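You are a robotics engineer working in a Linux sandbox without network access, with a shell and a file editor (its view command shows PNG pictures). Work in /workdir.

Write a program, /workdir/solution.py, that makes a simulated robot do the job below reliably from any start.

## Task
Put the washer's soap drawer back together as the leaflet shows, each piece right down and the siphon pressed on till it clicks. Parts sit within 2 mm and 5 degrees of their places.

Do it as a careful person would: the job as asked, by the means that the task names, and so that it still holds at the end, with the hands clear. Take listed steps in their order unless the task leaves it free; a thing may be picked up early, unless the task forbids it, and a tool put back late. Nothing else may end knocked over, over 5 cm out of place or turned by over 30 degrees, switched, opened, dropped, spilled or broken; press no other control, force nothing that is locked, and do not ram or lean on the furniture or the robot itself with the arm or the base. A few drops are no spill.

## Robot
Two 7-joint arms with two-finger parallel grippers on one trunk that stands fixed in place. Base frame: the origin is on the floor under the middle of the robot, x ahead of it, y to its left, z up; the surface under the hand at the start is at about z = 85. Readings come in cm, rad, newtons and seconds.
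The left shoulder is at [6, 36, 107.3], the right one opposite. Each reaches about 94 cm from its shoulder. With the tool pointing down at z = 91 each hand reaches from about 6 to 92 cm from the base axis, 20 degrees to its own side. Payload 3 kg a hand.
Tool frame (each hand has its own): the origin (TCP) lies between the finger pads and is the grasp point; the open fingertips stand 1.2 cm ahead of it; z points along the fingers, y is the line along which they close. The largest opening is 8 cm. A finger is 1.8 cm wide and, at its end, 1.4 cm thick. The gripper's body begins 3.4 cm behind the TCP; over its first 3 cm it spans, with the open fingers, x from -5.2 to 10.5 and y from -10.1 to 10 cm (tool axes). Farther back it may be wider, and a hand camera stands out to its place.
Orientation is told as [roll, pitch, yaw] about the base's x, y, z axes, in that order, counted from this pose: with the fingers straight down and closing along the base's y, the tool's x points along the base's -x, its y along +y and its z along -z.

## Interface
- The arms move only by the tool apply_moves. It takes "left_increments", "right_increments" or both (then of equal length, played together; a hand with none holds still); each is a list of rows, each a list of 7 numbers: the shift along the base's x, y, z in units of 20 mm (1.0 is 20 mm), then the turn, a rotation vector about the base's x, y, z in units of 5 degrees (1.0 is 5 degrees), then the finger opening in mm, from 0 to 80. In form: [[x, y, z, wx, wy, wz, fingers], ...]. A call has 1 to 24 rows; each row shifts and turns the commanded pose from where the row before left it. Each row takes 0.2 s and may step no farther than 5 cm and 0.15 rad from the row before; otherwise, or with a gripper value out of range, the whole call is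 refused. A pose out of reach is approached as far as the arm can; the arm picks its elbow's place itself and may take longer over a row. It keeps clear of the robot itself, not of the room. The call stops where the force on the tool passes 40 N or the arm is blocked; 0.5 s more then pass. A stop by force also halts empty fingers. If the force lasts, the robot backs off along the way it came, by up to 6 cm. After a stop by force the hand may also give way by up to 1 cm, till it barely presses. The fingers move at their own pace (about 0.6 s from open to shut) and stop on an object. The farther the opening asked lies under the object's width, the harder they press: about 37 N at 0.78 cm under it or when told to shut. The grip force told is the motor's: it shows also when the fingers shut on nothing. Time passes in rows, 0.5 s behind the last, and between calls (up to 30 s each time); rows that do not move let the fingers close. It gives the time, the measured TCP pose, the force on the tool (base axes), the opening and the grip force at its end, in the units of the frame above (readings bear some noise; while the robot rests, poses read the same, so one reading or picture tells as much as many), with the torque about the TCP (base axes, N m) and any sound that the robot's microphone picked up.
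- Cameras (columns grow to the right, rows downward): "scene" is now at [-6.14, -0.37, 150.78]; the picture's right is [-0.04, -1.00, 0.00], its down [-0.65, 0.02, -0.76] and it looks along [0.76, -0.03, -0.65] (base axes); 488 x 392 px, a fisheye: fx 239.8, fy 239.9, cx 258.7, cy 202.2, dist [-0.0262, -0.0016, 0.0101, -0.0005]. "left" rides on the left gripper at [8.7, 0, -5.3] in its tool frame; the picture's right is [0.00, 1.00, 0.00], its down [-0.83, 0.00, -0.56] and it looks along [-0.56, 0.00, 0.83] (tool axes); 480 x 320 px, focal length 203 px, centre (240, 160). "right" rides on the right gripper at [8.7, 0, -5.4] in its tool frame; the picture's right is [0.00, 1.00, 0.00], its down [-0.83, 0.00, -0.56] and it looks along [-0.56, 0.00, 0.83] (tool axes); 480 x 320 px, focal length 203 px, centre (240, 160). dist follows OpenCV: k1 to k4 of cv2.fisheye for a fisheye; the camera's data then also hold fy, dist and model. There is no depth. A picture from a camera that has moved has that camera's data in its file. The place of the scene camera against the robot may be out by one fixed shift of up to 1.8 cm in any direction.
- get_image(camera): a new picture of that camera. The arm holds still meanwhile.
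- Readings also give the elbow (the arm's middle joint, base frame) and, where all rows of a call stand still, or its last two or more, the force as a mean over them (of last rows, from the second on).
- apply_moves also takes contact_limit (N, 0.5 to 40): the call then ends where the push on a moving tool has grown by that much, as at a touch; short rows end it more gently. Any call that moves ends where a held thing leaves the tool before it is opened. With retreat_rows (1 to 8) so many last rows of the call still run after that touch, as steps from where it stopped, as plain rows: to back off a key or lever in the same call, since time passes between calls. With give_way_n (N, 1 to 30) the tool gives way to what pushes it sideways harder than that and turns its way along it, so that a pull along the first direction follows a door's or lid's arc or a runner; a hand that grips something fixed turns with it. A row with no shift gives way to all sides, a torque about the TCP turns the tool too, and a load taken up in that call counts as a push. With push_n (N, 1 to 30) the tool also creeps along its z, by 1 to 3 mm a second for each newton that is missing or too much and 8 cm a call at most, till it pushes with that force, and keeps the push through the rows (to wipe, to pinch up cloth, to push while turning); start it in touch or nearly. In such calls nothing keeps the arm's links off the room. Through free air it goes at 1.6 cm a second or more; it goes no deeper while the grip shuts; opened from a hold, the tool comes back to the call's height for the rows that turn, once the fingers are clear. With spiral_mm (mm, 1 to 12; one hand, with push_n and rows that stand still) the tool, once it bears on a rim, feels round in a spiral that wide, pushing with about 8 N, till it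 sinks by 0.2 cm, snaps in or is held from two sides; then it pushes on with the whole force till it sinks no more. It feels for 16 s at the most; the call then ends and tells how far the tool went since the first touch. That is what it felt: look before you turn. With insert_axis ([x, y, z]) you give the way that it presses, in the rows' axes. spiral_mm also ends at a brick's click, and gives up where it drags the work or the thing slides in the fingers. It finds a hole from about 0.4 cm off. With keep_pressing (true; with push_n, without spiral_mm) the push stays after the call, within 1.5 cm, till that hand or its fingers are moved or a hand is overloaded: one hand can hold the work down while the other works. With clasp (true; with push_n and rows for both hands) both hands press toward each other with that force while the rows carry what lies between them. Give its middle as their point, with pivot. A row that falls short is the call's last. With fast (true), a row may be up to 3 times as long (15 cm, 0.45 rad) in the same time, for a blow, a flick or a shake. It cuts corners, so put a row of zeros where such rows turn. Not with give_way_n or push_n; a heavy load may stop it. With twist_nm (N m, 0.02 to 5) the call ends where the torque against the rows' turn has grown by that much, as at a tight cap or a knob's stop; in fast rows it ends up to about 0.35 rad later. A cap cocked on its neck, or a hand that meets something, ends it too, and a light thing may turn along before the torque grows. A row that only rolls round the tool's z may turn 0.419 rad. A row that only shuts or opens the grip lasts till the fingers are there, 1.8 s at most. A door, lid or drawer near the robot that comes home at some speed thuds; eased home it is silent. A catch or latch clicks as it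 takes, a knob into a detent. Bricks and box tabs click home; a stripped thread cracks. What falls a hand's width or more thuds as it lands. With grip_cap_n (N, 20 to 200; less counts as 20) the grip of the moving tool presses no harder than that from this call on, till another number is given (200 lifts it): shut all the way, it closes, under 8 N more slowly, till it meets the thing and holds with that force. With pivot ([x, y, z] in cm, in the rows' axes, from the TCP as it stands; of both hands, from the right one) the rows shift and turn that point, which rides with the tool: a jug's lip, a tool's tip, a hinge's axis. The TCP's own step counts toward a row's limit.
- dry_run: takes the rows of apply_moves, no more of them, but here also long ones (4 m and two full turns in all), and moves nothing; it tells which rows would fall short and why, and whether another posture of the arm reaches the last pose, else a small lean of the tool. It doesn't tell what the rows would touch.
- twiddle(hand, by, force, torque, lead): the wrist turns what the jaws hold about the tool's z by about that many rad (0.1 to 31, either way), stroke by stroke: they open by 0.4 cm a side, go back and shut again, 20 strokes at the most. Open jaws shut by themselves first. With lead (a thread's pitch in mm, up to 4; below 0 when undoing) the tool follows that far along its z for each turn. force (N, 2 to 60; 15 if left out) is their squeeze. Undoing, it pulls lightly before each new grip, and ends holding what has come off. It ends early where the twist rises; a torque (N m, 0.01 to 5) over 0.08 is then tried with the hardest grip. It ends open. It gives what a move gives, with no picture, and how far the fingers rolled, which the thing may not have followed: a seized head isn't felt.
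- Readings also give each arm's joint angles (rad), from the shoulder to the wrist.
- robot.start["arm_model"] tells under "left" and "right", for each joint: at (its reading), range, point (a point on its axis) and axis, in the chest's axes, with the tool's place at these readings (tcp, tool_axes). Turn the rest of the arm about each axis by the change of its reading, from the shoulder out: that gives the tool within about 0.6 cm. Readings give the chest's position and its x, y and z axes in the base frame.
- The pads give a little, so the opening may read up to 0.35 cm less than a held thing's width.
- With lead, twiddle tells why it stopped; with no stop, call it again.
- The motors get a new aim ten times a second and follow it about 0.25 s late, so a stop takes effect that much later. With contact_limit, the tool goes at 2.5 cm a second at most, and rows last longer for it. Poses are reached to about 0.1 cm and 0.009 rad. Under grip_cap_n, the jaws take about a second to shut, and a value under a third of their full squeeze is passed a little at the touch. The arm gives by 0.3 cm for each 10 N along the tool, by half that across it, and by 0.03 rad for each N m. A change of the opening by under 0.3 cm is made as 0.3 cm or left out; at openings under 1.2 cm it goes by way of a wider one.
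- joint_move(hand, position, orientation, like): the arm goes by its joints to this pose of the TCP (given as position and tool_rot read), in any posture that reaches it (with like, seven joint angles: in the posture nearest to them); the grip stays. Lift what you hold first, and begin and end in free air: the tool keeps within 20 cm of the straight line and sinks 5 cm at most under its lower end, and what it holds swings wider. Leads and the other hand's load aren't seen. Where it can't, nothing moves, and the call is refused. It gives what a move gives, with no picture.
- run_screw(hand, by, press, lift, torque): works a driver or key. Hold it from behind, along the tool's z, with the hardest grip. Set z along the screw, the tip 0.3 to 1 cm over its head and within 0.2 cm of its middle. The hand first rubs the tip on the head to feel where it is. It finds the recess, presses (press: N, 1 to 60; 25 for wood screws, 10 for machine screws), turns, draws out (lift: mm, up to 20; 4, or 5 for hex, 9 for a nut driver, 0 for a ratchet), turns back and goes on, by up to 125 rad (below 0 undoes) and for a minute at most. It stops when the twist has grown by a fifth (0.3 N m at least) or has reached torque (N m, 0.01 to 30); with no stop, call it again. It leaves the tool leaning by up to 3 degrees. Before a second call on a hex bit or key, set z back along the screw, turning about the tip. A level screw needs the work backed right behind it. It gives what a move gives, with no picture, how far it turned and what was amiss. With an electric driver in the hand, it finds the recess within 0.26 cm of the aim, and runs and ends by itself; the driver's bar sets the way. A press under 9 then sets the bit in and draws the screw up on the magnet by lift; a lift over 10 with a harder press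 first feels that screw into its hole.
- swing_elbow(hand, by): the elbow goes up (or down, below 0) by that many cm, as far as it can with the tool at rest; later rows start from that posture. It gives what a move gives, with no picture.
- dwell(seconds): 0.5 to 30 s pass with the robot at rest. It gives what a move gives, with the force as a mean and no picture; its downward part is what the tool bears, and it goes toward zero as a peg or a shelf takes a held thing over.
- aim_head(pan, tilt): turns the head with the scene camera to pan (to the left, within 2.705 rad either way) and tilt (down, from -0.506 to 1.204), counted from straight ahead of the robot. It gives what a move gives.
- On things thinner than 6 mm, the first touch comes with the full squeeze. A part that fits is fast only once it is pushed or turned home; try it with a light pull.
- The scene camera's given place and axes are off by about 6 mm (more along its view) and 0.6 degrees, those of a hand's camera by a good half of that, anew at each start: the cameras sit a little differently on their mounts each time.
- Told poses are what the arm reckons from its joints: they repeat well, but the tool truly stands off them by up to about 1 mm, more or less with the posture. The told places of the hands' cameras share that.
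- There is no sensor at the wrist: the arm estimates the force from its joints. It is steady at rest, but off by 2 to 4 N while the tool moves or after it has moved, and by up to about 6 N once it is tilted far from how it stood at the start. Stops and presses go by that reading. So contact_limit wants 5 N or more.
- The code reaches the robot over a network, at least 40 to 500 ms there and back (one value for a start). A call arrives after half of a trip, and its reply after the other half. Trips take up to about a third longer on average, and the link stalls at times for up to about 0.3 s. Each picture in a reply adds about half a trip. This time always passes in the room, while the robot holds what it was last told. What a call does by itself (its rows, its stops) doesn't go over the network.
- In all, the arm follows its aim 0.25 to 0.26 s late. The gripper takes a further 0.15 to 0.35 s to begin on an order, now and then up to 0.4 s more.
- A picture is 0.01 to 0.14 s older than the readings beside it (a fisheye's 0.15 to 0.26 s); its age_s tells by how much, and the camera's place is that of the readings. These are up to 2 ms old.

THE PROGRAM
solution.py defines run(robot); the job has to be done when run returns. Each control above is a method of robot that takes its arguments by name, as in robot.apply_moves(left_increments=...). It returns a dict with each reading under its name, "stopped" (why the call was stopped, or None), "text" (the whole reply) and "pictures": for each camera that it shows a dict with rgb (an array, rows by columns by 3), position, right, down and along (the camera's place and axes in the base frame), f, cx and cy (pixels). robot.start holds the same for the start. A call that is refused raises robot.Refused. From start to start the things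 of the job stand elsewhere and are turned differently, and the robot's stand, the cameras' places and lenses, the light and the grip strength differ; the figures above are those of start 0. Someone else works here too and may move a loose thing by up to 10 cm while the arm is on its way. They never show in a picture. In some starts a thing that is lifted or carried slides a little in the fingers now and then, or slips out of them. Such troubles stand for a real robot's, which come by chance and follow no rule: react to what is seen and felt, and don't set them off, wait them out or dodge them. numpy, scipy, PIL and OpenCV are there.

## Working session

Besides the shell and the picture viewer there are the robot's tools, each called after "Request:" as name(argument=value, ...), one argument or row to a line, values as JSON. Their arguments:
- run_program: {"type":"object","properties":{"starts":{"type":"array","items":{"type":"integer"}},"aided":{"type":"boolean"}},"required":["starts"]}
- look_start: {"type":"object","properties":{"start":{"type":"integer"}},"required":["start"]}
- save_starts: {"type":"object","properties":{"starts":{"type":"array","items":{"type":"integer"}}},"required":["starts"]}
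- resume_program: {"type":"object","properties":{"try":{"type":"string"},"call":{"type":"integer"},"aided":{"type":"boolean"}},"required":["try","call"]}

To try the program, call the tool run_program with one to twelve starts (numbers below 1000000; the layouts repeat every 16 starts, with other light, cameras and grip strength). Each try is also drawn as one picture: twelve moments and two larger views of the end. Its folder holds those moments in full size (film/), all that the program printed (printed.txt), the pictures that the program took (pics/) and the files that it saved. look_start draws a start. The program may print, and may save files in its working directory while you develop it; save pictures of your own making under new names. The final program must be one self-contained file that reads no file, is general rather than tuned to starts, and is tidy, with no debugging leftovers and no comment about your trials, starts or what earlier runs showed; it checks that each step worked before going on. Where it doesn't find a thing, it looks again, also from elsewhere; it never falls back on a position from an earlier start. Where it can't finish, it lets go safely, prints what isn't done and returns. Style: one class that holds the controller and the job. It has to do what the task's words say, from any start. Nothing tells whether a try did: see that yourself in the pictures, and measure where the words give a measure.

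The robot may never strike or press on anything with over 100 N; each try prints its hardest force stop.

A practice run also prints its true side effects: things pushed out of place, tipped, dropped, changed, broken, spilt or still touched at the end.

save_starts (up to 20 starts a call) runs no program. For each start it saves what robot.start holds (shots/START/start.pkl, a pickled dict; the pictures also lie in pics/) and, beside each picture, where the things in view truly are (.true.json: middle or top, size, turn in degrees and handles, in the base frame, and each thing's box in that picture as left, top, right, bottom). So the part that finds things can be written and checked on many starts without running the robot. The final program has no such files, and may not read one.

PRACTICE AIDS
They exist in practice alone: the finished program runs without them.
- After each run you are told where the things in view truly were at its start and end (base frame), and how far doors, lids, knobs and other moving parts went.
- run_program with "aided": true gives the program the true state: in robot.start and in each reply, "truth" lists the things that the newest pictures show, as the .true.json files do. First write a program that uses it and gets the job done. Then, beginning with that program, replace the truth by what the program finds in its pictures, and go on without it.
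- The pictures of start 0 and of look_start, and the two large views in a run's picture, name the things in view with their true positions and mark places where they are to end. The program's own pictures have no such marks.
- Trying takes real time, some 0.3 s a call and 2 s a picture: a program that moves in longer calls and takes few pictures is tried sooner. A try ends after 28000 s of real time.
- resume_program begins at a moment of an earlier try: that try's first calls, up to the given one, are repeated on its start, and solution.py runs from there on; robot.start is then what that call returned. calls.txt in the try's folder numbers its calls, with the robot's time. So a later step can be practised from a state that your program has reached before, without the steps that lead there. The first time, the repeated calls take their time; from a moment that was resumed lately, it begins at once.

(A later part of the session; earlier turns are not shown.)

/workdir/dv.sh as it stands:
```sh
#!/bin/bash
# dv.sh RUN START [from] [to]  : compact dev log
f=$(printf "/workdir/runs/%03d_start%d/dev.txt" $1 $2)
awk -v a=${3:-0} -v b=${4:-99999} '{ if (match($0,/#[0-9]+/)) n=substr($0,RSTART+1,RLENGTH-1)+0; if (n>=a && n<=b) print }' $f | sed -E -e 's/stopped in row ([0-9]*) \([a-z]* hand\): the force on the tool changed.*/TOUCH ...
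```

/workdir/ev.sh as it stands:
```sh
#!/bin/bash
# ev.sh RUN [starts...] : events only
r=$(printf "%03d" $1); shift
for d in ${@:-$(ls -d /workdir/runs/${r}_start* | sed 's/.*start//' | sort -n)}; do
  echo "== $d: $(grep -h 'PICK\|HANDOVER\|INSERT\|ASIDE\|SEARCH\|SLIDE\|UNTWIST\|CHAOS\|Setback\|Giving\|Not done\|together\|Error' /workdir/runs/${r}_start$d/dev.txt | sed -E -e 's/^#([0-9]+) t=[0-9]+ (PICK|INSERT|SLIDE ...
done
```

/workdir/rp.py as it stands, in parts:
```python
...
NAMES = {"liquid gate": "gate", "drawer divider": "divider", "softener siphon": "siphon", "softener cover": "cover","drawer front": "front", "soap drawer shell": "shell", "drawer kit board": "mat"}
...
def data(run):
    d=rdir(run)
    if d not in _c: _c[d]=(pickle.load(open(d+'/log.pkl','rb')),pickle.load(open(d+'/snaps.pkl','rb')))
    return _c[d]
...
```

```bash
cd /workdir && W=900 ./ev.sh 31
```

```text
== 321: 55Pgat-l 68Igat-l 73DROP-gat [-5.08 -4.63 10.32] (gate slip) 77SEARCH 92Pgat-r 103HO (gate slip) 108SEARCH 124Pgat-r 138HO 157Igat-l 188Pdiv-l 199Idiv-l 228Psip-r 242HO 265UNTWIST 268Isip-l 273DROP-sip [-18.96 -6.51 9.59] (siphon slip) 277SEARCH 293Psip-r 305HO 326Isip-l 362Pcov-l 374Icov-l 377DROP-cov [ -6.5 -17.76 8.35] (cover slip) 381SEARCH 399UNTWIST 404Pcov-l 416Icov-l (drawer's shell was not where it had been) 444ASIDE 453SEARCH 492Pcov-l 504Icov-l (cover slip) 508SEARCH 523Pcov-l 535Icov-l 568Pfro-l 579Ifro-l DONE 
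== 323: 56Pgat-l 70Igat-l 101Pdiv-l 113Idiv-l 141Psip-r (fingers missed the siphon) 155SEARCH 170SLIDE-sip-r 200SEARCH 215SLIDE-sip-r 244SEARCH 256Psip-r 268HO 271DROP-sip [ -5.27 -18.96 7.94] (siphon slip) 275SEARCH 292Psip-l 307HO 330UNTWIST 333Isip-r 374Pcov-r 387Icov-r 390DROP-cov [ -7.95 -27.11 4.46] (cover slip) 394SEARCH 409Pcov-r 421Icov-r 454Pfro-l 468Ifro-l DONE 
== 324: 56Pgat-l 70Igat-l 74DROP-gat [-12.43 12.8 7.31] (gate slip) 78SEARCH 93Pgat-l (fingers missed the gate) 106UNTWIST 110SEARCH 123Pgat-r (fingers missed the gate) 139SEARCH 154Pgat-l (fingers missed the gate) 168UNTWIST 172SEARCH 185SLIDE-gat-l 210SEARCH 224Pfro-l 235ASIDE 242SEARCH 257Pgat-r (fingers missed the gate) 273SEARCH 288Pgat-r (fingers missed the gate) 304SEARCH 319Pgat-l 332HO 356Igat-r 387Pdiv-l 401Idiv-l 404DROP-div [ 3.4 13.41 10.41] (divider slip) 408SEARCH 423Pdiv-l (fingers missed the divider) 437SEARCH 453SLIDE-div-l 479SEARCH 493SLIDE-div-l 519SEARCH (there is no way to take the divider) 533SEARCH (there is no way to take the divider) 547SEARCH Giving up: there is no way to take the divider. Not done: divider, siphon, cover, front. 
== 326: 56Pgat-l 70Igat-l 100Pdiv-l 112Idiv-l 121DROP-div [ 3.05 -1.22 9.43] (divider slip) 125SEARCH 154Pdiv-l 168Idiv-l 197SLIDE-sip-r 230SEARCH 244SLIDE-sip-r 273SEARCH 285SLIDE-sip-r 312SEARCH 325SLIDE-sip-r 355SEARCH 367Psip-r 378DROP-sip [ 13.19 -16.25 2.25] (siphon slip) 382SEARCH 399Psip-r 411HO 434Isip-l 476Pcov-r 491Icov-r 494DROP-cov [ -7.84 -27.21 8.45] (cover slip) 498SEARCH 512Pcov-r (not where it was: cover) 518SEARCH 534Pcov-r 546Icov-r 577Pfro-l 591Ifro-l DONE 
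== 327: 55Pgat-l 68Igat-l 99Pdiv-l 111Idiv-l 138Psip-r 154HO 158DROP-sip [-13.61 -7.77 9.84] (siphon slip) 162SEARCH 178Psip-l 194HO 214Isip-r 255Pcov-r 267Icov-r 273DROP-cov [-3.95 -6.29 11.75] (cover slip) 277SEARCH 292Pcov-r 304Icov-r 335Pfro-l 350Ifro-l DONE 
== 329: 55Pgat-l 68Igat-l 72DROP-gat [-12.48 15.04 6.98] (gate slip) 76SEARCH 89Pgat-l 101ASIDE 109SEARCH 124Pgat-l (fingers missed the gate) 136SEARCH 152Pgat-l 164HO 187Igat-r 216Pdiv-l 230Idiv-l 233DROP-div [ 3.21 8.51 10.47] (divider slip) 237SEARCH (there is no way to take the divider) 269SEARCH 335UNTWIST (there is no way to take the divider) 341SEARCH Giving up: there is no way to take the divider. Not done: divider, siphon, cover, front. 
== 332: 56Pgat-l 71HO (gate slip) 76SEARCH 92Pgat-l 104HO 107DROP-gat [-15.41 4.32 5.79] (gate slip) 111SEARCH 126Pfro-l 138ASIDE 146SEARCH 162Pgat-l (fingers missed the gate) 174SEARCH 189Pgat-r (fingers missed the gate) 206UNTWIST 213SEARCH 225Pgat-l (fingers missed the gate) 237SEARCH 252SLIDE-gat-l 281SEARCH 296Pgat-l 308HO 326Igat-r 358Pdiv-l 372Idiv-l 386UNTWIST 402Psip-r 417HO 438UNTWIST 441Isip-l 447DROP-sip [-11.2 -14.79 10.48] (siphon slip) 451SEARCH 468Psip-r 479Isip-r 511Pcov-r 524Icov-r 530DROP-cov [-1.33 -6.5 11.6 ] (cover slip) 534SEARCH 551Pcov-r 561ASIDE 569SEARCH 585Pcov-r 598Icov-r 629Pfro-l 643Ifro-l DONE 
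== 333: 56Pgat-l 70Igat-l 73DROP-gat [-9.93 15.51 6.86] (gate slip) 77SEARCH 93Pgat-l (fingers missed the gate) 106SEARCH 121Pgat-l (fingers missed the gate) 134SEARCH 151Pgat-l (fingers missed the gate) 164SEARCH 181SLIDE-gat-l 206SEARCH 221Pgat-r 234ASIDE (gate slip) 238SEARCH 253Pgat-r (fingers missed the gate) 269SEARCH 284Pgat-l 296HO 315UNTWIST 318Igat-r 352Pdiv-l 366Idiv-l 368DROP-div [ 3.29 15.52 9.64] (divider slip) 372SEARCH 419UNTWIST 422Pdiv-l 436HO (right hand missed the divider) 455HO (divider has slid, and the hands would meet) 469HO (right hand missed the divider) 488ASIDE 498SEARCH 514Pdiv-r 529Idiv-r 564Psip-r 578HO (siphon slip) 584SEARCH 600UNTWIST 606Psip-r 619HO 637Isip-l 679Pcov-r 693Icov-r 734Pfro-l 748Ifro-l (front slip) 753SEARCH 768Pfro-l 778HO 805UNTWIST 808Ifro-r (front has not gone home) 864Ifro-r DONE 
```

```bash
cd /workdir && ./dv.sh 31 324 74 170 | grep -v "^ *#[0-9]* fit .* shell" | head -70
```

```text
#74 t=151 CHAOS drop gate at [-12.43 12.8 7.31]
Setback: the gate has slipped out of the fingers.
#78 t=157 SEARCH gate
 #93 fit 22x4 0.85 gate y-0.7 t83.2 e [0.22 -0.07 0.12] y-180.0 t84
 #93 fit 10x4 0.85 gate y0.7 t82.8 e [0.21 -0.07 0.12] y-180.0 t84
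#93 t=185 PICK gate left cost 8.7 open 6.4 w 5.5 [54.94 4.33 87.33 16.92 -23.83 67.13] in piece [0. 1.32 2.09] [0. -0.95 0.31]
 #98 fit 1x1 0.67 gate y0.5 t82.9 e [0.18 0.08 0.13] y-180.0 t84
 #98 fit 1x1 0.70 divider y-89.8 t0.5 e [0.16 -0.1 -0.12] y-90.0 t0
 #98 fit 1x1 0.68 front y-85.5 t8.1 e [0.25 0.05 0.02] y-85.0 t8
 #100 left [54.55, 4.6, 88.8] F[-0.2, 0.1, 0.1] gap 6.39 
 #101 left [54.82, 4.44, 87.56] F[-0.4, -1.3, 0.3] gap 6.39 TOUCH r7
Setback: the fingers missed the gate.
#106 t=212 UNTWIST left [110.12 35.98 -72.42 129.72 10.6 31.91 101.7]
 now [-4.98 -24.12 15.3 135.28 6.88 68.12 6.7] 0.251, 2.478, 0.101, 1.025, -0.445] right_elbow: [4.0, -32.0, 139.6] chest position: [-0.0, 0.0, 107.3]
#110 t=222 SEARCH gate
 #123 fit 22x4 0.88 gate y4.5 t81.7 e [0.2 -0.08 0.15] y-180.0 t84
 #123 fit 10x4 0.87 gate y4.4 t81.9 e [0.2 -0.08 0.15] y-180.0 t84
#123 t=240 PICK gate right cost 7.9 open 6.4 w 5.5 [54.94 4.3 87.34 18.09 -23.88 67.72] in piece [0. 1.32 2.09] [0. -0.95 0.31]
 #131 fit 1x1 0.66 gate y3.6 t82.1 e [0.05 0.14 0.16] y-180.0 t84
 #131 fit 1x1 0.68 divider y-89.8 t0.5 e [0.11 -0.03 -0.08] y-90.0 t0
 #131 fit 1x1 0.74 front y-85.4 t8.3 e [0.08 0.04 0.07] y-85.0 t8
 #133 right [54.54, 4.72, 88.81] F[-2.2, 0.3, 0.7] gap 6.39 
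 #134 right [54.69, 4.58, 87.71] F[-2.1, 2.3, 0.2] gap 6.42 TOUCH r6
Setback: the fingers missed the gate.
#139 t=278 SEARCH gate
 #154 fit 22x4 0.88 gate y4.3 t81.7 e [0.19 -0.09 0.11] y-180.0 t84
 #154 fit 10x4 0.88 gate y3.8 t82.0 e [0.19 -0.08 0.11] y-180.0 t84
#154 t=300 PICK gate left cost 11.6 open 6.4 w 5.5 [54.93 4.3 87.31 17.9 -23.87 67.62] in piece [0. 1.32 2.09] [0. -0.95 0.31]
 #160 fit 1x1 0.64 gate y3.0 t82.2 e [0.19 0.1 0.13] y-180.0 t84
 #160 fit 1x1 0.70 divider y-89.8 t0.4 e [0.15 -0.1 -0.14] y-90.0 t0
 #160 fit 1x1 0.78 front y-85.5 t8.2 e [0.26 0.08 0.02] y-85.0 t8
 #162 left [54.57, 4.62, 88.87] F[1.0, -0.8, 0.6] gap 6.39 
 #163 left [54.95, 4.51, 87.57] F[-1.2, 0.4, 0.9] gap 6.39 TOUCH r6
Setback: the fingers missed the gate.
#168 t=337 UNTWIST left [109.89 35.7 -72.31 129.72 9.11 32.2 102.9]
 now [-5.1 -24.12 15.41 135.22 6.7 68.3 6.47] 2.477, 0.11, 1.028, -0.454] right_elbow: [4.1, -31.8, 139.58] chest position: [-0.01, 0.0, 107.3] chest 
```

```bash
cd /workdir && sed -n 1,425p src/a_geo.py
```

```text
"""Puts a washer's soap drawer back together with two arms and their cameras.

Lengths are in cm and poses are 4 x 4 matrices. Every piece has a model made of convex solids,
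with its origin at the middle of its foot and its axes as they lie in the finished drawer. The
models are fitted to the edges in the pictures, and they also keep the hands clear of things.
"""
from collections import Counter
from itertools import chain, islice, product
from types import SimpleNamespace as Record

import cv2
import numpy as np
from scipy.ndimage import gaussian_filter, gaussian_filter1d
from scipy.optimize import differential_evolution
from scipy.spatial import ConvexHull
from scipy.spatial.transform import Rotation


# ---------------------------------------------------------------------------- geometry

X, Y, Z = np.eye(3)


def shift(x=0.0, y=0.0, z=0.0):
    pose = np.eye(4)
    pose[:3, 3] = x, y, z
    return pose


def twist(six):
    """The pose given by a shift and a rotation vector in rad."""
    pose = shift(*six[:3])
    pose[:3, :3] = cv2.Rodrigues(np.array(six[3:], float))[0]
    return pose


def turn(x=0.0, y=0.0, z=0.0):
    """The pose given by a rotation vector in degrees."""
    return twist(np.radians([0, 0, 0, x, y, z]))


def axes(y, z, origin=(0, 0, 0)):
    """The pose that has these y and z axes."""
    pose = shift(*origin)
    pose[:3, :3] = np.column_stack([np.cross(y, z), y, z])
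    return pose


def inverse(pose):
    return np.linalg.inv(pose)


def carry(pose, points):
    return np.asarray(points, float) @ pose[:3, :3].T + pose[:3, 3]


def unit(vectors):
    return vectors / np.maximum(np.linalg.norm(vectors, axis=-1, keepdims=True), 1e-9)


def rotation_vector(pose):
    return Rotation.from_matrix(pose[:3, :3]).as_rotvec()


def heading(vector):
    return np.degrees(np.arctan2(vector[1], vector[0]))


def wrapped(degrees):
    return (degrees + 180) % 360 - 180


def turn_about(point, x=0.0, y=0.0, z=0.0):
    return shift(*point) @ turn(x, y, z) @ shift(*np.negative(point))


def levelled(pose, height):
    """The pose of a thing that stands flat at this height."""
    return shift(*pose[:2, 3], height) @ turn(z=heading(pose[:3, 0]))


def half_turned(pose, middle):
    """The pose turned by 180 degrees about the vertical through a point of its own."""
    return turn_about(carry(pose, middle), z=180) @ pose


def backed_off(tool, distance):
    """A tool pose raised as nearly straight up as a thing between the fingers allows."""
    return shift(*distance * unit(Z - tool[2, 1] * tool[:3, 1])) @ tool


def ramp(value, low, high):
    return np.clip((value - low) / (high - low), 0, 1)


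def spread(start, end, spacing=0.5):
    """Evenly spaced points on a line, and the line's direction at each."""
    start, end = np.array(start, float), np.array(end, float)
    count = max(1, round(np.linalg.norm(end - start) / spacing))
    points = start + (np.arange(count)[:, None] + 0.5) / count * (end - start)
    return points, np.tile(unit(end - start), (count, 1))


def box(xs, ys, zs, bevel=0.0, pose=np.eye(4)):
    """A solid, given by its corners and by the pose that they are counted from."""
    corners = np.array(list(product(xs, ys, zs)), float)
    if bevel:
        inward = bevel * np.sign(corners.mean(0) - corners)
        corners = np.vstack([corners + inward * (1 - np.eye(3)[k]) for k in range(3)])
    return corners, pose


def ring(radius, z, count=24):
    angles = np.arange(count) * 2 * np.pi / count
    return np.column_stack([radius * np.cos(angles), radius * np.sin(angles), np.full(count, z)])


def rod(radius, low, high, bevel=0.08):
    rings = [ring(radius - bevel, low), ring(radius, low + bevel),
             ring(radius, high - bevel), ring(radius - bevel, high)]
    return np.vstack(rings), np.eye(4)


def boxes_round(solids):
    """The bounding boxes of solids, as their poses and their half sizes."""
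    frames = [pose @ shift(*(points.min(0) + points.max(0)) / 2) for points, pose in solids]
    return np.array(frames), np.array([np.ptp(points, axis=0) / 2 for points, _ in solids])


def placed(pose, boxes):
    return pose @ boxes[0], boxes[1]


def joined(groups):
    groups = [(np.zeros((0, 4, 4)), np.zeros((0, 3)))] + list(groups)
    return tuple(np.concatenate(column) for column in zip(*groups))


def clearance(first, second):
    """How far two sets of boxes are apart at least, by separating axes; below 0 they overlap."""
    (frames_a, half_a), (frames_b, half_b) = first, second
    if not len(half_a) or not len(half_b):
        return np.inf
    relative = np.linalg.inv(frames_a)[:, None] @ frames_b[None]
    rot, offset = relative[..., :3, :3], relative[..., :3, 3]
    by_a = abs(offset) - half_a[:, None] - np.einsum("nmij,mj->nmi", abs(rot), half_b)
    by_b = (abs(np.einsum("nmij,nmi->nmj", rot, offset)) - half_b[None]
            - np.einsum("nmij,ni->nmj", abs(rot), half_a))
    apart = np.maximum(by_a.max(2), by_b.max(2))
    a, b = np.nonzero(apart < 2.0)
    if len(a):
        rot, offset = rot[a, b], offset[a, b]
        lines = np.cross(np.eye(3)[None, :, None], rot.transpose(0, 2, 1)[:, None])
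        lines = lines.reshape(-1, 9, 3)
        length = np.linalg.norm(lines, axis=2)
        by_edges = (abs(lines @ offset[..., None]) - abs(lines) @ half_a[a, :, None]
                    - abs(lines @ rot) @ half_b[b, :, None])[..., 0] / np.maximum(length, 1e-6)
        apart[a, b] = np.maximum(apart[a, b], np.where(length > 0.01, by_edges, -np.inf).max(1))
    return apart.min()


def in_the_way(boxes, eye, points, beyond=False):
    """Which rays from the eye meet a box before their point, or also beyond it."""
    rays = (points - eye).astype(np.float32)
    end = np.inf if beyond else 1 - 0.25 / np.linalg.norm(rays, axis=1)
    met = np.zeros(len(points), bool)
    for frame, half in zip(*boxes):
        rot = frame[:3, :3].astype(np.float32)
        start = (eye - frame[:3, 3]) @ rot
        pace = 1 / (rot.T @ rays.T + 1e-12)
        middle, span = -start[:, None] * pace, half[:, None] * abs(pace)
        enter, leave = (middle - span).max(0), (middle + span).min(0)
        met |= (enter < leave) & (enter < end) & (leave > 0)
    return met


def pierces(hulls, eye, points):
    """Which endless rays from the eye through the points meet one of these convex solids."""
    met = np.zeros(len(points), bool)
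    for planes in hulls:
        pace = (points - eye) @ planes[:, :3].T
        at = -(planes[:, :3] @ eye + planes[:, 3]) / np.where(pace == 0, 1e-12, pace)
        enter = np.where(pace < 0, at, 0).max(1)
        met |= enter < np.where(pace >= 0, at, np.inf).min(1)
    return met


# ---------------------------------------------------------------------------- models

# The robot: the side of each arm, and the hand in its tool frame.
SIDES = {"left": 1, "right": -1}
OTHER = {"left": "right", "right": "left"}
DOWN = turn(y=180)
FINGER = boxes_round([box((-0.9, 0.9), (0, 1.45), (-0.5, 1.2)), box((-1, 1), (0.8, 2.05), (-1.4, -0.5)),
                      box((-1.1, 1.1), (1, 2.65), (-3.6, -1.4))])
PALM = boxes_round([box((-2, 2), (-9.4, 9.4), (-4.6, -3.45)), box((-2.3, 2.3), (-10.1, 10.1), (-10.5, -4.4)),
                    box((-1.25, 1.25), (-1.5, 1.5), (-1.25, 1.25), pose=shift(9.2, 0, -6.6) @ turn(y=-34)),
                    box((2, 8.5), (-1.4, 1.4), (-10, -7)), box((-5.3, -2), (-2, 2), (-8.2, -4.2)),
                    box((-4.6, 4.6), (-4.6, 4.6), (-27, -9.5)), box((4, 9.5), (-4, 4), (-19, -12.5))])
WIDE_OPEN, NEARLY_SHUT = 8.0, 1.3
FINGERTIP = box((-0.9, 0.9), (0, 1.45), (1.2,))[0]


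def fingers(gap):
    return joined(placed(turn(z=way) @ shift(y=gap / 2), FINGER) for way in (0, 180))


def hand_boxes(pose, gap):
    return placed(pose, joined([fingers(gap), PALM]))


def gripping(pose, width):
    """The boxes of a hand whose fingers open and shut round a thing that wide."""
    return joined([hand_boxes(pose, min(width + 1.8, WIDE_OPEN)), placed(pose, fingers(width))])


def model(colour, solids, rests, lines=(), hole=None, bulk=None, grasps=(), leeway=2.0, **more):
    """A thing's solids and the points on its edges, each with the normals of its two faces.

    rests: the ways it can lie, each a turn and the height of its most telling cross section.
    lines: thin marks on it, each from a point to a point, and 1 if light or -1 if dark.
    hole: the middle, radius and depth of a round hole through a plate.
    bulk: the solids that stand for it when room is reckoned, if not its own.
    leeway: the room that it is given while it is carried.
    """
    hulls, edges = [], []
    for points, _ in solids:
        hull = ConvexHull(points)
        hulls.append(np.unique(hull.equations.round(6), axis=0))
        for face, neighbours in enumerate(hull.neighbors):
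            for other in neighbours[neighbours > face]:
                normals = hull.equations[[face, other], :3]
                if normals[0] @ normals[1] < 0.9999:
                    ends = points[np.intersect1d(hull.simplices[face], hull.simplices[other])]
                    if np.linalg.norm(ends[0] - ends[1]) > 0.19:
                        edges += [(*spot, normals, False) for spot in zip(*spread(*ends))]
    if hole:
        middle, radius, depth = hole
        for way, up in product(ring(1.0, 0.0), (-1, 1)):
            edges.append((middle + radius * way + up * depth / 2 * Z, np.cross(Z, way),
                          np.array([-way, up * Z]), True))
    points, along, normals, inner = map(np.array, zip(*edges))
    marks = [(*spot, sign) for start, end, sign in lines for spot in zip(*spread(start, end, 0.4))]
    boxes, corners = boxes_round(bulk or solids), np.vstack([corners for corners, _ in solids])
    return Record(colour=colour, hulls=hulls, boxes=boxes, rests=rests, corners=corners,
                  middle=(corners.min(0) + corners.max(0)) / 2, leeway=leeway,
                  points=points, along=along, normals=normals, inner=inner,
                  marks=[np.array(column) for column in zip(*marks)],
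                  grasps=[grasp for grasp in grasps if grasp.width < WIDE_OPEN - 0.5
                          and clearance(placed(grasp.pose, PALM), boxes) > 0.4], **more)


def pinches(tip, closing, approach, width, leans, cost=0.0, final=False, on_ground=False):
    """Grasps whose fingertips reach to tip, leaning about the closing line, both ways round.

    final: the piece can be fitted when held so. on_ground: the fingertips may touch the table."""
    grasps = []
    for lean, way in product(leans, (1, -1)):
        base = axes(way * np.array(closing), approach, tip)
        sin, cos = np.sin(np.radians(lean)), np.cos(np.radians(lean))
        pose = base @ shift(-0.35 * sin, 0, -1.2 * cos - 0.9 * abs(sin)) @ turn(y=lean)
        grasps.append(Record(pose=pose, width=width, final=final, on_ground=on_ground, cost=cost, becomes=None))
    return grasps


def askew(grasps, axis, angles):
    """Grasps for tight places: turned about an axis, so that the jaws swing the piece into line."""
    return [Record(pose=turn_about(carry(grasp.pose, 0.35 * Z), *way * angle * axis) @ grasp.pose,
                   width=grasp.width / np.cos(np.radians(angle)) + 1.8 * np.tan(np.radians(angle)),
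                   final=False, on_ground=grasp.on_ground, cost=grasp.cost + 2 + angle / 10, becomes=grasp)
            for grasp, angle, way in product(grasps, angles, (1, -1))]


LEANS = (0, -10, 10, -20, 20, -30, 30)
WIDE_LEANS = (0, -15, 15, -30, 30, -42, 42)
FEW_LEANS = (0, -25, 25)


def rim_pinches(rim, normal, width):
    """Grasps by the faces of a flat piece, from points of its rim that come with the way out there."""
    grasps = []
    for (edge, out), depth in product(rim, (1.4, 0.8)):
        straight = pinches(edge - depth * out, normal, -out, width, WIDE_LEANS, 3.5 - 1.5 * depth, final=out[2] > 0)
        grasps += straight + askew(straight[:2], np.cross(out, normal), (20, 40))
    return grasps


def plate(colour, width, slot, holder):
    """The gate or the divider: a flat piece with a tab, which goes into its slot either way round."""
    grasps = pinches((0, 0, 4.9), Y, -Z, 0.3, LEANS, final=True)
    for side in (1, -1):
        grasps += pinches((0, 0.1 * side, 1.3), X, side * Y, width, (0,), on_ground=True)
        for z, closing, across in ((2.2, X, width), (3.3, Z, 6.6)):
            for leans, cost in (((0,), 2), ((-18, 18), 4), ((-32, 32), 7)):
                straight = pinches((0, 0.1 * side, z), closing, side * Y, across, leans, cost, on_ground=True)
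                grasps += straight + askew(straight, Y, (15, 30))
    rim = [((0, 0, 6.6), Z)] + [((x, 0, 0), -Z) for x in (-1.3, 1.3)]
    rim += [((side * width / 2, 0, z), side * X) for side, z in product((1, -1), (0.9, 3.5))]
    grasps += rim_pinches(rim, Y, 0.3)
    return model(colour, [box((-width / 2, width / 2), (-0.15, 0.15), (0, 4.45)),
                          box((-1.08, 1.08), (-0.15, 0.15), (4.45, 6.6))],
                 rests=[(turn(x=90), 0.25)], grasps=grasps, seat=shift(*slot, 0.4), entry=4.6,
                 arrivals=[turn(), turn(z=180)], holder=shift(*holder, 0))


def siphon():
    """When it lies, its x axis is taken to point down."""
    grasps = pinches((0, 0, 5.1), Y, -Z, 1.4, WIDE_LEANS[:5], final=True)
    for z, width, cost in ((1.1, 1.8, 0), (2.4, 1.8, 1), (5.7, 1.4, 1)):
        straight = pinches((0.65, 0, z), Y, X, width, WIDE_LEANS, cost)
        straight += pinches((0.3, 0, z), Y, X, width, (0,), cost + 1.5)
        grasps += straight + askew(straight, X, (15, 30, 45))
        for roll in (turn(z=-8), turn(z=8)):
            grasps += pinches(carry(roll, (0.38, 0, z)), roll[:3, 1], roll[:3, 0], width, WIDE_LEANS[:5], cost + 2)
    grasps += pinches((0.2, 0, 3.4), Z, X, 6.8, WIDE_LEANS, cost=1)
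    parts = (0.88, 0, 3.4), (0.68, 3.3, 6.8)
    bulk = [box((-0.95 * radius, 0.95 * radius), (-0.4 * radius, 0.4 * radius), (low, high), pose=turn(z=spin))
            for (radius, low, high), spin in product(parts, (0, 60, 120))]
    return model("blue", [rod(*part) for part in parts], [(turn(y=90), 0.9), (turn(), 3.0)], bulk=bulk,
                 grasps=grasps, seat=shift(3.0, -7.2, 0.6), entry=3.0,
                 arrivals=[turn(z=spin) for spin in range(0, 360, 15)])


def cover():
    """It may droop in the fingers. It may arrive with its near edge first, and fall flat when let go."""
    grasps = pinches((0, 2.2, 1.1), X, -Z, 0.8, LEANS, final=True)
    grasps += pinches((0, 2.25, 1.35), Y, -Z, 3.3, LEANS, cost=1.5)
    for y in (-3.2, 3.2):
        grasps += pinches((0, y, 0.15), X, -Z, 5.1, LEANS, cost=2)
        for roll in (turn(y=-22), turn(y=22)):
            grasps += pinches(carry(shift(0, y, 0.45) @ roll, 0.85 * Z), roll[:3, 0], roll[:3, 2], 4.8,
                              WIDE_LEANS[:5], cost=2, on_ground=True)
    rim = [((2.55 * side, y, 0.45), side * X) for side, y in product((1, -1), (-3.3, 0, 3.3))]
    rim += [((x, 4.75 * side, 0.45), side * Y) for side, x in product((1, -1), (-1.5, 1.5))]
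    grasps += rim_pinches(rim, Z, 0.75)
    solids = [box((-2.55, 2.55), (-4.75, 4.75), (0.62, 0.84)), box((-1.9, 1.9), (-3.9, 4.3), (0, 0.62)),
              box((-2.23, 2.23), (-3.8, 4.5), (0.2, 0.62)), box((-1.68, 1.68), (-4.55, 4.75), (0.2, 0.62)),
              box((-0.4, 0.4), (0.6, 3.9), (0.8, 2.47), bevel=0.08)]
    rests = [(turn(), 0.8), (turn(y=180 - 37), 1.5), (turn(y=180 + 37), 1.5), (turn(x=197), 1.5)]
    return model("blue", solids, rests, hole=(np.array([0, -1.96, 0.73]), 0.83, 0.22),
                 grasps=grasps, seat=shift(3.0, -5.25, 4.38), entry=2.4, leeway=3.5,
                 arrivals=[turn_about((-2.3, 0, 0.62), y=-tilt) for tilt in (0, 4, 7, 10)])


def front():
    """It slides down on the shell's flange, by the rails on its back."""
    grasps = []
    for x in (0, -1.2, 1.2, -2.5, 2.5, -4.5, 4.5):
        straight = pinches((x, 0, 5.6), Y, -Z, 1.6, LEANS, cost=abs(x) / 3, final=True)
        shallow = pinches((x, 0, 6.05), Y, -Z, 1.6, (0,), cost=abs(x) / 3 + 1, final=True)
        grasps += straight + shallow + askew(straight[:2], X, (8,)) + askew(shallow, X, (15, 22))
    for x in (-4.5, -2.0, 2.0, 4.5):
        for y, approach, cost in ((0.6, Y, 0), (0.15, Y, 1.5), (-0.9, -Y, 0), (-0.2, -Y, 1.5)):
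            grasps += pinches((x, y, 3.5), Z, approach, 7.0, FEW_LEANS, cost + abs(x) / 4)
        grasps += pinches((x, 0, 1.7), Y, Z, 1.6, FEW_LEANS, cost=2)
        grasps += pinches((0.8 * x, -0.88, 5.02), Z, Y, 0.4, FEW_LEANS, cost=3 + abs(x) / 4)  # by the ledge
    solids = [box((-6.8, 6.8), (-0.8, 0.8), (0, 7), bevel=0.22),
              box((-6.6, -5.6), (-1.5, -0.7), (0, 5)), box((5.6, 6.6), (-1.5, -0.7), (0, 5)),
              box((-6.6, 6.6), (-1.5, -0.7), (4.85, 5.2))]
    return model("white", solids, [(turn(), 6.5), (turn(x=90), 2.0), (turn(x=-90), 1.4)],
                 grasps=grasps, seat=shift(0, 10.85, 0.15), entry=4.85, arrivals=[turn()])


def shell():
    """The drawer's body, with the siphon's post and the ribs of the two slots."""
    solids = [box((x - 0.1, x + 0.1), (-9.8, 9.8), (0.13, 5)) for x in (-5.37, 0.6, 5.37)]
    solids += [box((-5.4, 5.4), (-9.98, -9.8), (0.13, 5)), box((-6.09, 6.09), (9.8, 9.98), (0.15, 4.93)),
               box((-5.3, 5.3), (-9.8, 9.8), (0.15, 0.38)), box((2.6, 3.4), (-7.6, -6.8), (0.3, 3.5))]
    lines = [((x - 0.65, y, 0.4), (x + 0.65, y, 0.4), -1) for x, y in ((3.0, 4.98), (-2.4, 4.34), (-2.4, 3.65))]
    lines.append(((0.56, -9, 4.97), (0.56, 9, 4.97), 1))
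    ribs = [box((x - 0.25, x + 0.25), (y - 0.55, y + 0.55), (0.3, 4.8))
            for x, y in ((-5.05, -3.5), (0.25, -3.5), (0.95, 0), (5.05, 0))]
    grasps = pinches((-2.4, 9.89, 3.9), Y, -Z, 0.2, FEW_LEANS) + pinches((-5.37, 3.5, 3.9), X, -Z, 0.2, FEW_LEANS)
    return model("white", solids, [(turn(), 4.9)], lines, bulk=solids + ribs, grasps=grasps)


MODELS = {
    "mat": model("green", [box((-9.3, 9.3), (-27.8, 27.8), (-0.05, 0))], [(turn(), 0.02)]),
    "shell": shell(),
    "gate": plate("blue", 5.5, slot=(-2.4, -3.5), holder=(-5.2, 15.5)),
    "divider": plate("grey", 4.35, slot=(3.0, 0.0), holder=(3.3, 15.5)),
    "siphon": siphon(),
    "cover": cover(),
    "front": front(),
}
ORDER = ("gate", "divider", "siphon", "cover", "front")

# The workplace, counted from the middle of the kit board's mat.
TABLE_HEIGHT = 85.0
BOARD_HEIGHT = 1.1
PASSING_HEIGHT = 8.5
CARRYING_HEIGHTS = (2.2, 3.6, 7.1)
GROUND = boxes_round([box((-60, 60), (-90, 90), (-9, -BOARD_HEIGHT)),
                      box((-9.5, 9.5), (-28, 28), (-9, 0))])
LEAFLET = boxes_round([box((0, 0.6), (-7, 35), (0, 30.6), pose=shift(10.3, 0, -1.1) @ turn(y=14.8)),
                       box((10.2, 22.5), (-7, 35), (-1.1, -0.7))])
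OFF_TABLE = boxes_round([box((-200, -36), (-200, 200), (-2, -BOARD_HEIGHT))])
HOLDERS = boxes_round([box((x - 1.7, x + 1.7), (15.5 + y - 0.35, 15.5 + y + 0.35), (0, 1.4))
                       for x, y in product((-5.2, 3.3), (-0.55, 0.55))])
KEEP_OUT = boxes_round([box((26, 60), (-90, 90), (-2, 60)),      # shelf and machines along the wall
                        box((21.4, 26), (-45, -22), (-2, 16)),    # the cleaner
                        box((19.4, 22), (-45, -22), (-2, 6)),     # its knobs
                        box((21.4, 26), (-16.5, 90), (5, 36)),    # the press, and all behind the leaflet
                        box((19.8, 26), (-19, -7), (-2, 2.3)),    # the press's foot
                        box((-2, 29), (-2.2, 2.2), (-2.2, 2.2),   # the press's lever
                            pose=shift(13, -16, 36.4) @ turn(y=39)),
                        box((16, 60), (-90, -45), (-2, 23)),      # till
                        box((-9, 4), (-90, -45), (-2, 2)),        # button tray
                        box((-8, -1), (30.7, 43.5), (-2, 3.2)),   # brush
                        box((-10, 60), (48, 90), (-2, 4)),        # soap and scale
                        box((16, 60), (37, 90), (-2, 20))])       # printer

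HOVER = 6.5        # how far short of a grasp the hand stops to look
LOOKING_GAP = 4.0  # the least opening with which the fingers leave the view free
FULL_PUSH = 31.0   # newtons
WOUND_SHOULDER = 1.65, 2.5  # rad of the first joint, past which an empty and a laden arm are unwound
GLIMPSED, FOUND, SURE = 0.2, 0.35, 0.6  # shares of a thing's outline that the pictures bear out
HANDOVER_COST, FAILURE_COST, UNFIT = 4.0, 2.0, 100.0
AMISS = 0.5  # how far from its seat a piece has to be seen for the pictures to be sure of it
NUDGES = ((0, 0), (0, -0.13), (0, 0.13), (-0.15, 0), (0.15, 0), *product((-0.15, 0.15), (-0.13, 0.13)),
          (0, -0.25), (0, 0.25), (-0.28, 0), (0.28, 0))  # tried in turn where a piece catches
MISHAPS_PER_HOLD = MISSES_PER_PLACE = 3
STEPS_PER_PIECE = 48
```

```bash
cd /workdir && cat > q2.py <<'E'
import sys
from rp import *
run=(31,int(sys.argv[1])); log,snaps=data(run)
for n in range(int(sys.argv[2]),int(sys.argv[3])):
    nm,k,o=log[n]
    if nm=='apply_moves':
        h='left' if 'left_increments' in k else 'right'
        print(n,h,len(k[h+'_increments']),'ask',k[h+'_increments'][-1][-1],o[h+'_position'],o[h+'_force'],'gap',o[h+'_finger_gap'],o[h+'_grip_force'],(o['stopped'] or '')[:50], [ (t['centre'],t['yaw'],t['tilt']) for t in o.get('truth') or [] if NAMES.get(t['name'])==sys.argv[4]])
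    else: print(n,nm,[ (t['centre'],t['yaw'],t['tilt']) for t in o.get('truth') or [] if NAMES.get(t['name'])==sys.argv[4]])
E
python3 q2.py 324 98 108 gate; python3 q2.py 324 131 139 gate;  python3 q2.py 333 98 106 gate; python3 q2.py 329 128 136 gate; python3 q2.py 332 166 174 gate
```

```text
98 get_image [([55.6, 5.5, 86.1], -180.0, 84)]
99 left 2 ask 64.0 [53.66, 5.08, 92.61] [1.7, -1.7, 0.6] gap 6.39 0.2  [([55.6, 5.5, 86.1], -180.0, 84)]
100 left 8 ask 64.0 [54.55, 4.6, 88.8] [-0.2, 0.1, 0.1] gap 6.39 0.1  [([55.6, 5.5, 86.1], -180.0, 84)]
101 left 7 ask 64.0 [54.82, 4.44, 87.56] [-0.4, -1.3, 0.3] gap 6.39 0.0 stopped in row 7 (left hand): the force on the too [([55.6, 5.5, 86.1], -180.0, 84)]
102 left 2 ask 64.0 [54.82, 4.44, 87.56] [-0.3, -1.3, 0.5] gap 6.39 0.1  [([55.6, 5.5, 86.1], -180.0, 84)]
103 left 4 ask 0.0 [54.82, 4.44, 87.56] [-0.4, -1.3, 0.2] gap 0.0 23.3  [([55.6, 5.5, 86.1], -180.0, 84)]
104 left 3 ask 0.0 [54.82, 4.44, 87.56] [-0.3, -1.3, 0.2] gap 0.0 23.2  [([55.6, 5.5, 86.1], -180.0, 84)]
105 left 4 ask 64.0 [54.82, 4.44, 87.56] [-0.4, -1.3, 0.2] gap 6.35 0.1  [([55.6, 5.5, 86.1], -180.0, 84)]
106 left 4 ask 64.0 [53.36, 5.18, 93.86] [1.2, 0.4, -1.7] gap 6.35 0.0  [([55.6, 5.5, 86.1], -180.0, 84)]
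107 dry_run [([55.6, 5.5, 86.1], -180.0, 84)]
131 get_image [([55.6, 5.5, 86.1], -180.0, 84)]
132 right 2 ask 64.0 [53.56, 5.21, 92.68] [-1.3, 1.4, 0.9] gap 6.39 0.1  [([55.6, 5.5, 86.1], -180.0, 84)]
133 right 9 ask 64.0 [54.54, 4.72, 88.81] [-2.2, 0.3, 0.7] gap 6.39 0.0  [([55.6, 5.5, 86.1], -180.0, 84)]
134 right 6 ask 64.0 [54.69, 4.58, 87.71] [-2.1, 2.3, 0.2] gap 6.42 0.5 stopped in row 6 (right hand): the force on the to [([55.6, 5.5, 86.1], -180.0, 84)]
135 right 2 ask 64.0 [54.71, 4.58, 87.71] [-1.6, 2.8, -0.1] gap 6.42 0.3  [([55.6, 5.5, 86.1], -180.0, 84)]
136 right 4 ask 0.0 [54.71, 4.57, 87.71] [-0.1, 2.7, -0.7] gap 0.0 19.5  [([55.6, 5.5, 86.1], -180.0, 84)]
137 right 3 ask 0.0 [54.71, 4.57, 87.71] [-0.1, 2.7, -0.7] gap 0.0 19.9  [([55.6, 5.5, 86.1], -180.0, 84)]
138 right 4 ask 64.0 [54.71, 4.57, 87.71] [-0.2, 2.7, -0.6] gap 6.35 0.1  [([55.6, 5.5, 86.1], -180.0, 84)]
98 get_image [([53.4, 6.8, 85.7], 0.0, 93)]
99 left 2 ask 71.0 [52.64, 9.02, 92.4] [1.5, 0.3, 0.9] gap 7.07 0.1  [([53.4, 6.8, 85.7], 0.0, 93)]
100 left 8 ask 71.0 [53.45, 8.78, 88.53] [0.0, 0.0, 0.5] gap 7.07 0.1  [([53.4, 6.8, 85.7], 0.0, 93)]
101 left 6 ask 71.0 [53.63, 8.66, 87.32] [0.4, -0.2, 2.6] gap 7.07 0.1 stopped in row 6 (left hand): the force on the too [([53.4, 6.8, 85.7], 0.0, 93)]
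102 left 2 ask 71.0 [53.64, 8.66, 87.32] [0.1, -0.3, 3.0] gap 7.07 0.1  [([53.4, 6.8, 85.7], 0.0, 93)]
103 left 4 ask 0.0 [53.63, 8.66, 87.32] [0.6, 0.1, 2.5] gap 0.0 32.8  [([53.4, 6.8, 85.7], 0.0, 93)]
104 left 3 ask 0.0 [53.63, 8.66, 87.32] [0.7, 0.0, 2.6] gap 0.0 32.4  [([53.4, 6.8, 85.7], 0.0, 93)]
105 left 4 ask 71.0 [53.63, 8.66, 87.33] [0.6, 0.1, 2.9] gap 7.13 0.0  [([53.4, 6.8, 85.7], 0.0, 93)]
128 get_image [([50.5, 23.0, 85.1], -90.0, 90)]
129 left 2 ask 80.0 [50.65, 24.08, 91.46] [-1.3, -0.4, 2.0] gap 8.0 0.0  [([50.5, 23.0, 85.1], -90.0, 90)]
130 left 8 ask 80.0 [50.68, 24.07, 87.46] [-1.0, -1.0, 1.5] gap 8.0 0.1  [([50.5, 23.0, 85.1], -90.0, 90)]
131 left 6 ask 80.0 [50.74, 24.06, 86.29] [-0.1, -1.3, 1.6] gap 8.0 0.5 stopped in row 6 (left hand): the force on the too [([50.5, 23.0, 85.1], -90.0, 90)]
132 left 2 ask 80.0 [50.64, 24.06, 86.32] [-0.8, -0.7, 2.0] gap 7.98 0.0  [([50.5, 23.0, 85.1], -90.0, 90)]
133 left 4 ask 0.0 [50.64, 24.06, 86.33] [-0.6, -1.0, 1.6] gap 0.0 22.9  [([54.8, 30.5, 85.1], -146.0, 90)]
134 left 3 ask 0.0 [50.64, 24.03, 86.68] [0.1, -1.1, 2.0] gap 0.0 23.3  [([54.8, 30.5, 85.1], -146.0, 90)]
135 left 4 ask 80.0 [50.64, 24.03, 86.68] [-0.1, -1.0, 1.8] gap 8.0 0.1  [([54.8, 30.5, 85.1], -146.0, 90)]
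166 get_image [([50.7, 1.7, 85.1], -81.0, 90)]
167 left 2 ask 80.0 [51.01, 2.85, 91.68] [-1.9, 1.5, 0.4] gap 7.99 0.1  [([50.7, 1.7, 85.1], -81.0, 90)]
168 left 9 ask 80.0 [51.08, 2.84, 87.63] [-3.6, 0.9, -0.1] gap 7.99 0.0  [([50.7, 1.7, 85.1], -81.0, 90)]
169 left 6 ask 80.0 [51.11, 2.89, 86.26] [-7.0, 1.7, 1.3] gap 7.99 0.0 stopped in row 6 (left hand): the force on the too [([50.7, 1.7, 85.1], -81.0, 90)]
170 left 2 ask 80.0 [51.11, 2.89, 86.26] [-6.8, 1.5, 1.0] gap 7.99 0.1  [([50.7, 1.7, 85.1], -81.0, 90)]
171 left 4 ask 0.0 [51.11, 2.9, 86.27] [-6.8, 1.6, 0.9] gap 6.63 37.5  [([50.6, 1.9, 85.2], -164.0, 90)]
172 left 3 ask 0.0 [51.1, 2.93, 86.66] [-4.9, 1.3, -1.3] gap 6.63 38.0  [([50.6, 1.9, 85.5], 176.0, 90)]
173 left 4 ask 80.0 [51.1, 2.93, 86.66] [-4.9, 1.3, -1.0] gap 7.99 0.1  [([50.6, 1.9, 85.1], -111.0, 90)]
```

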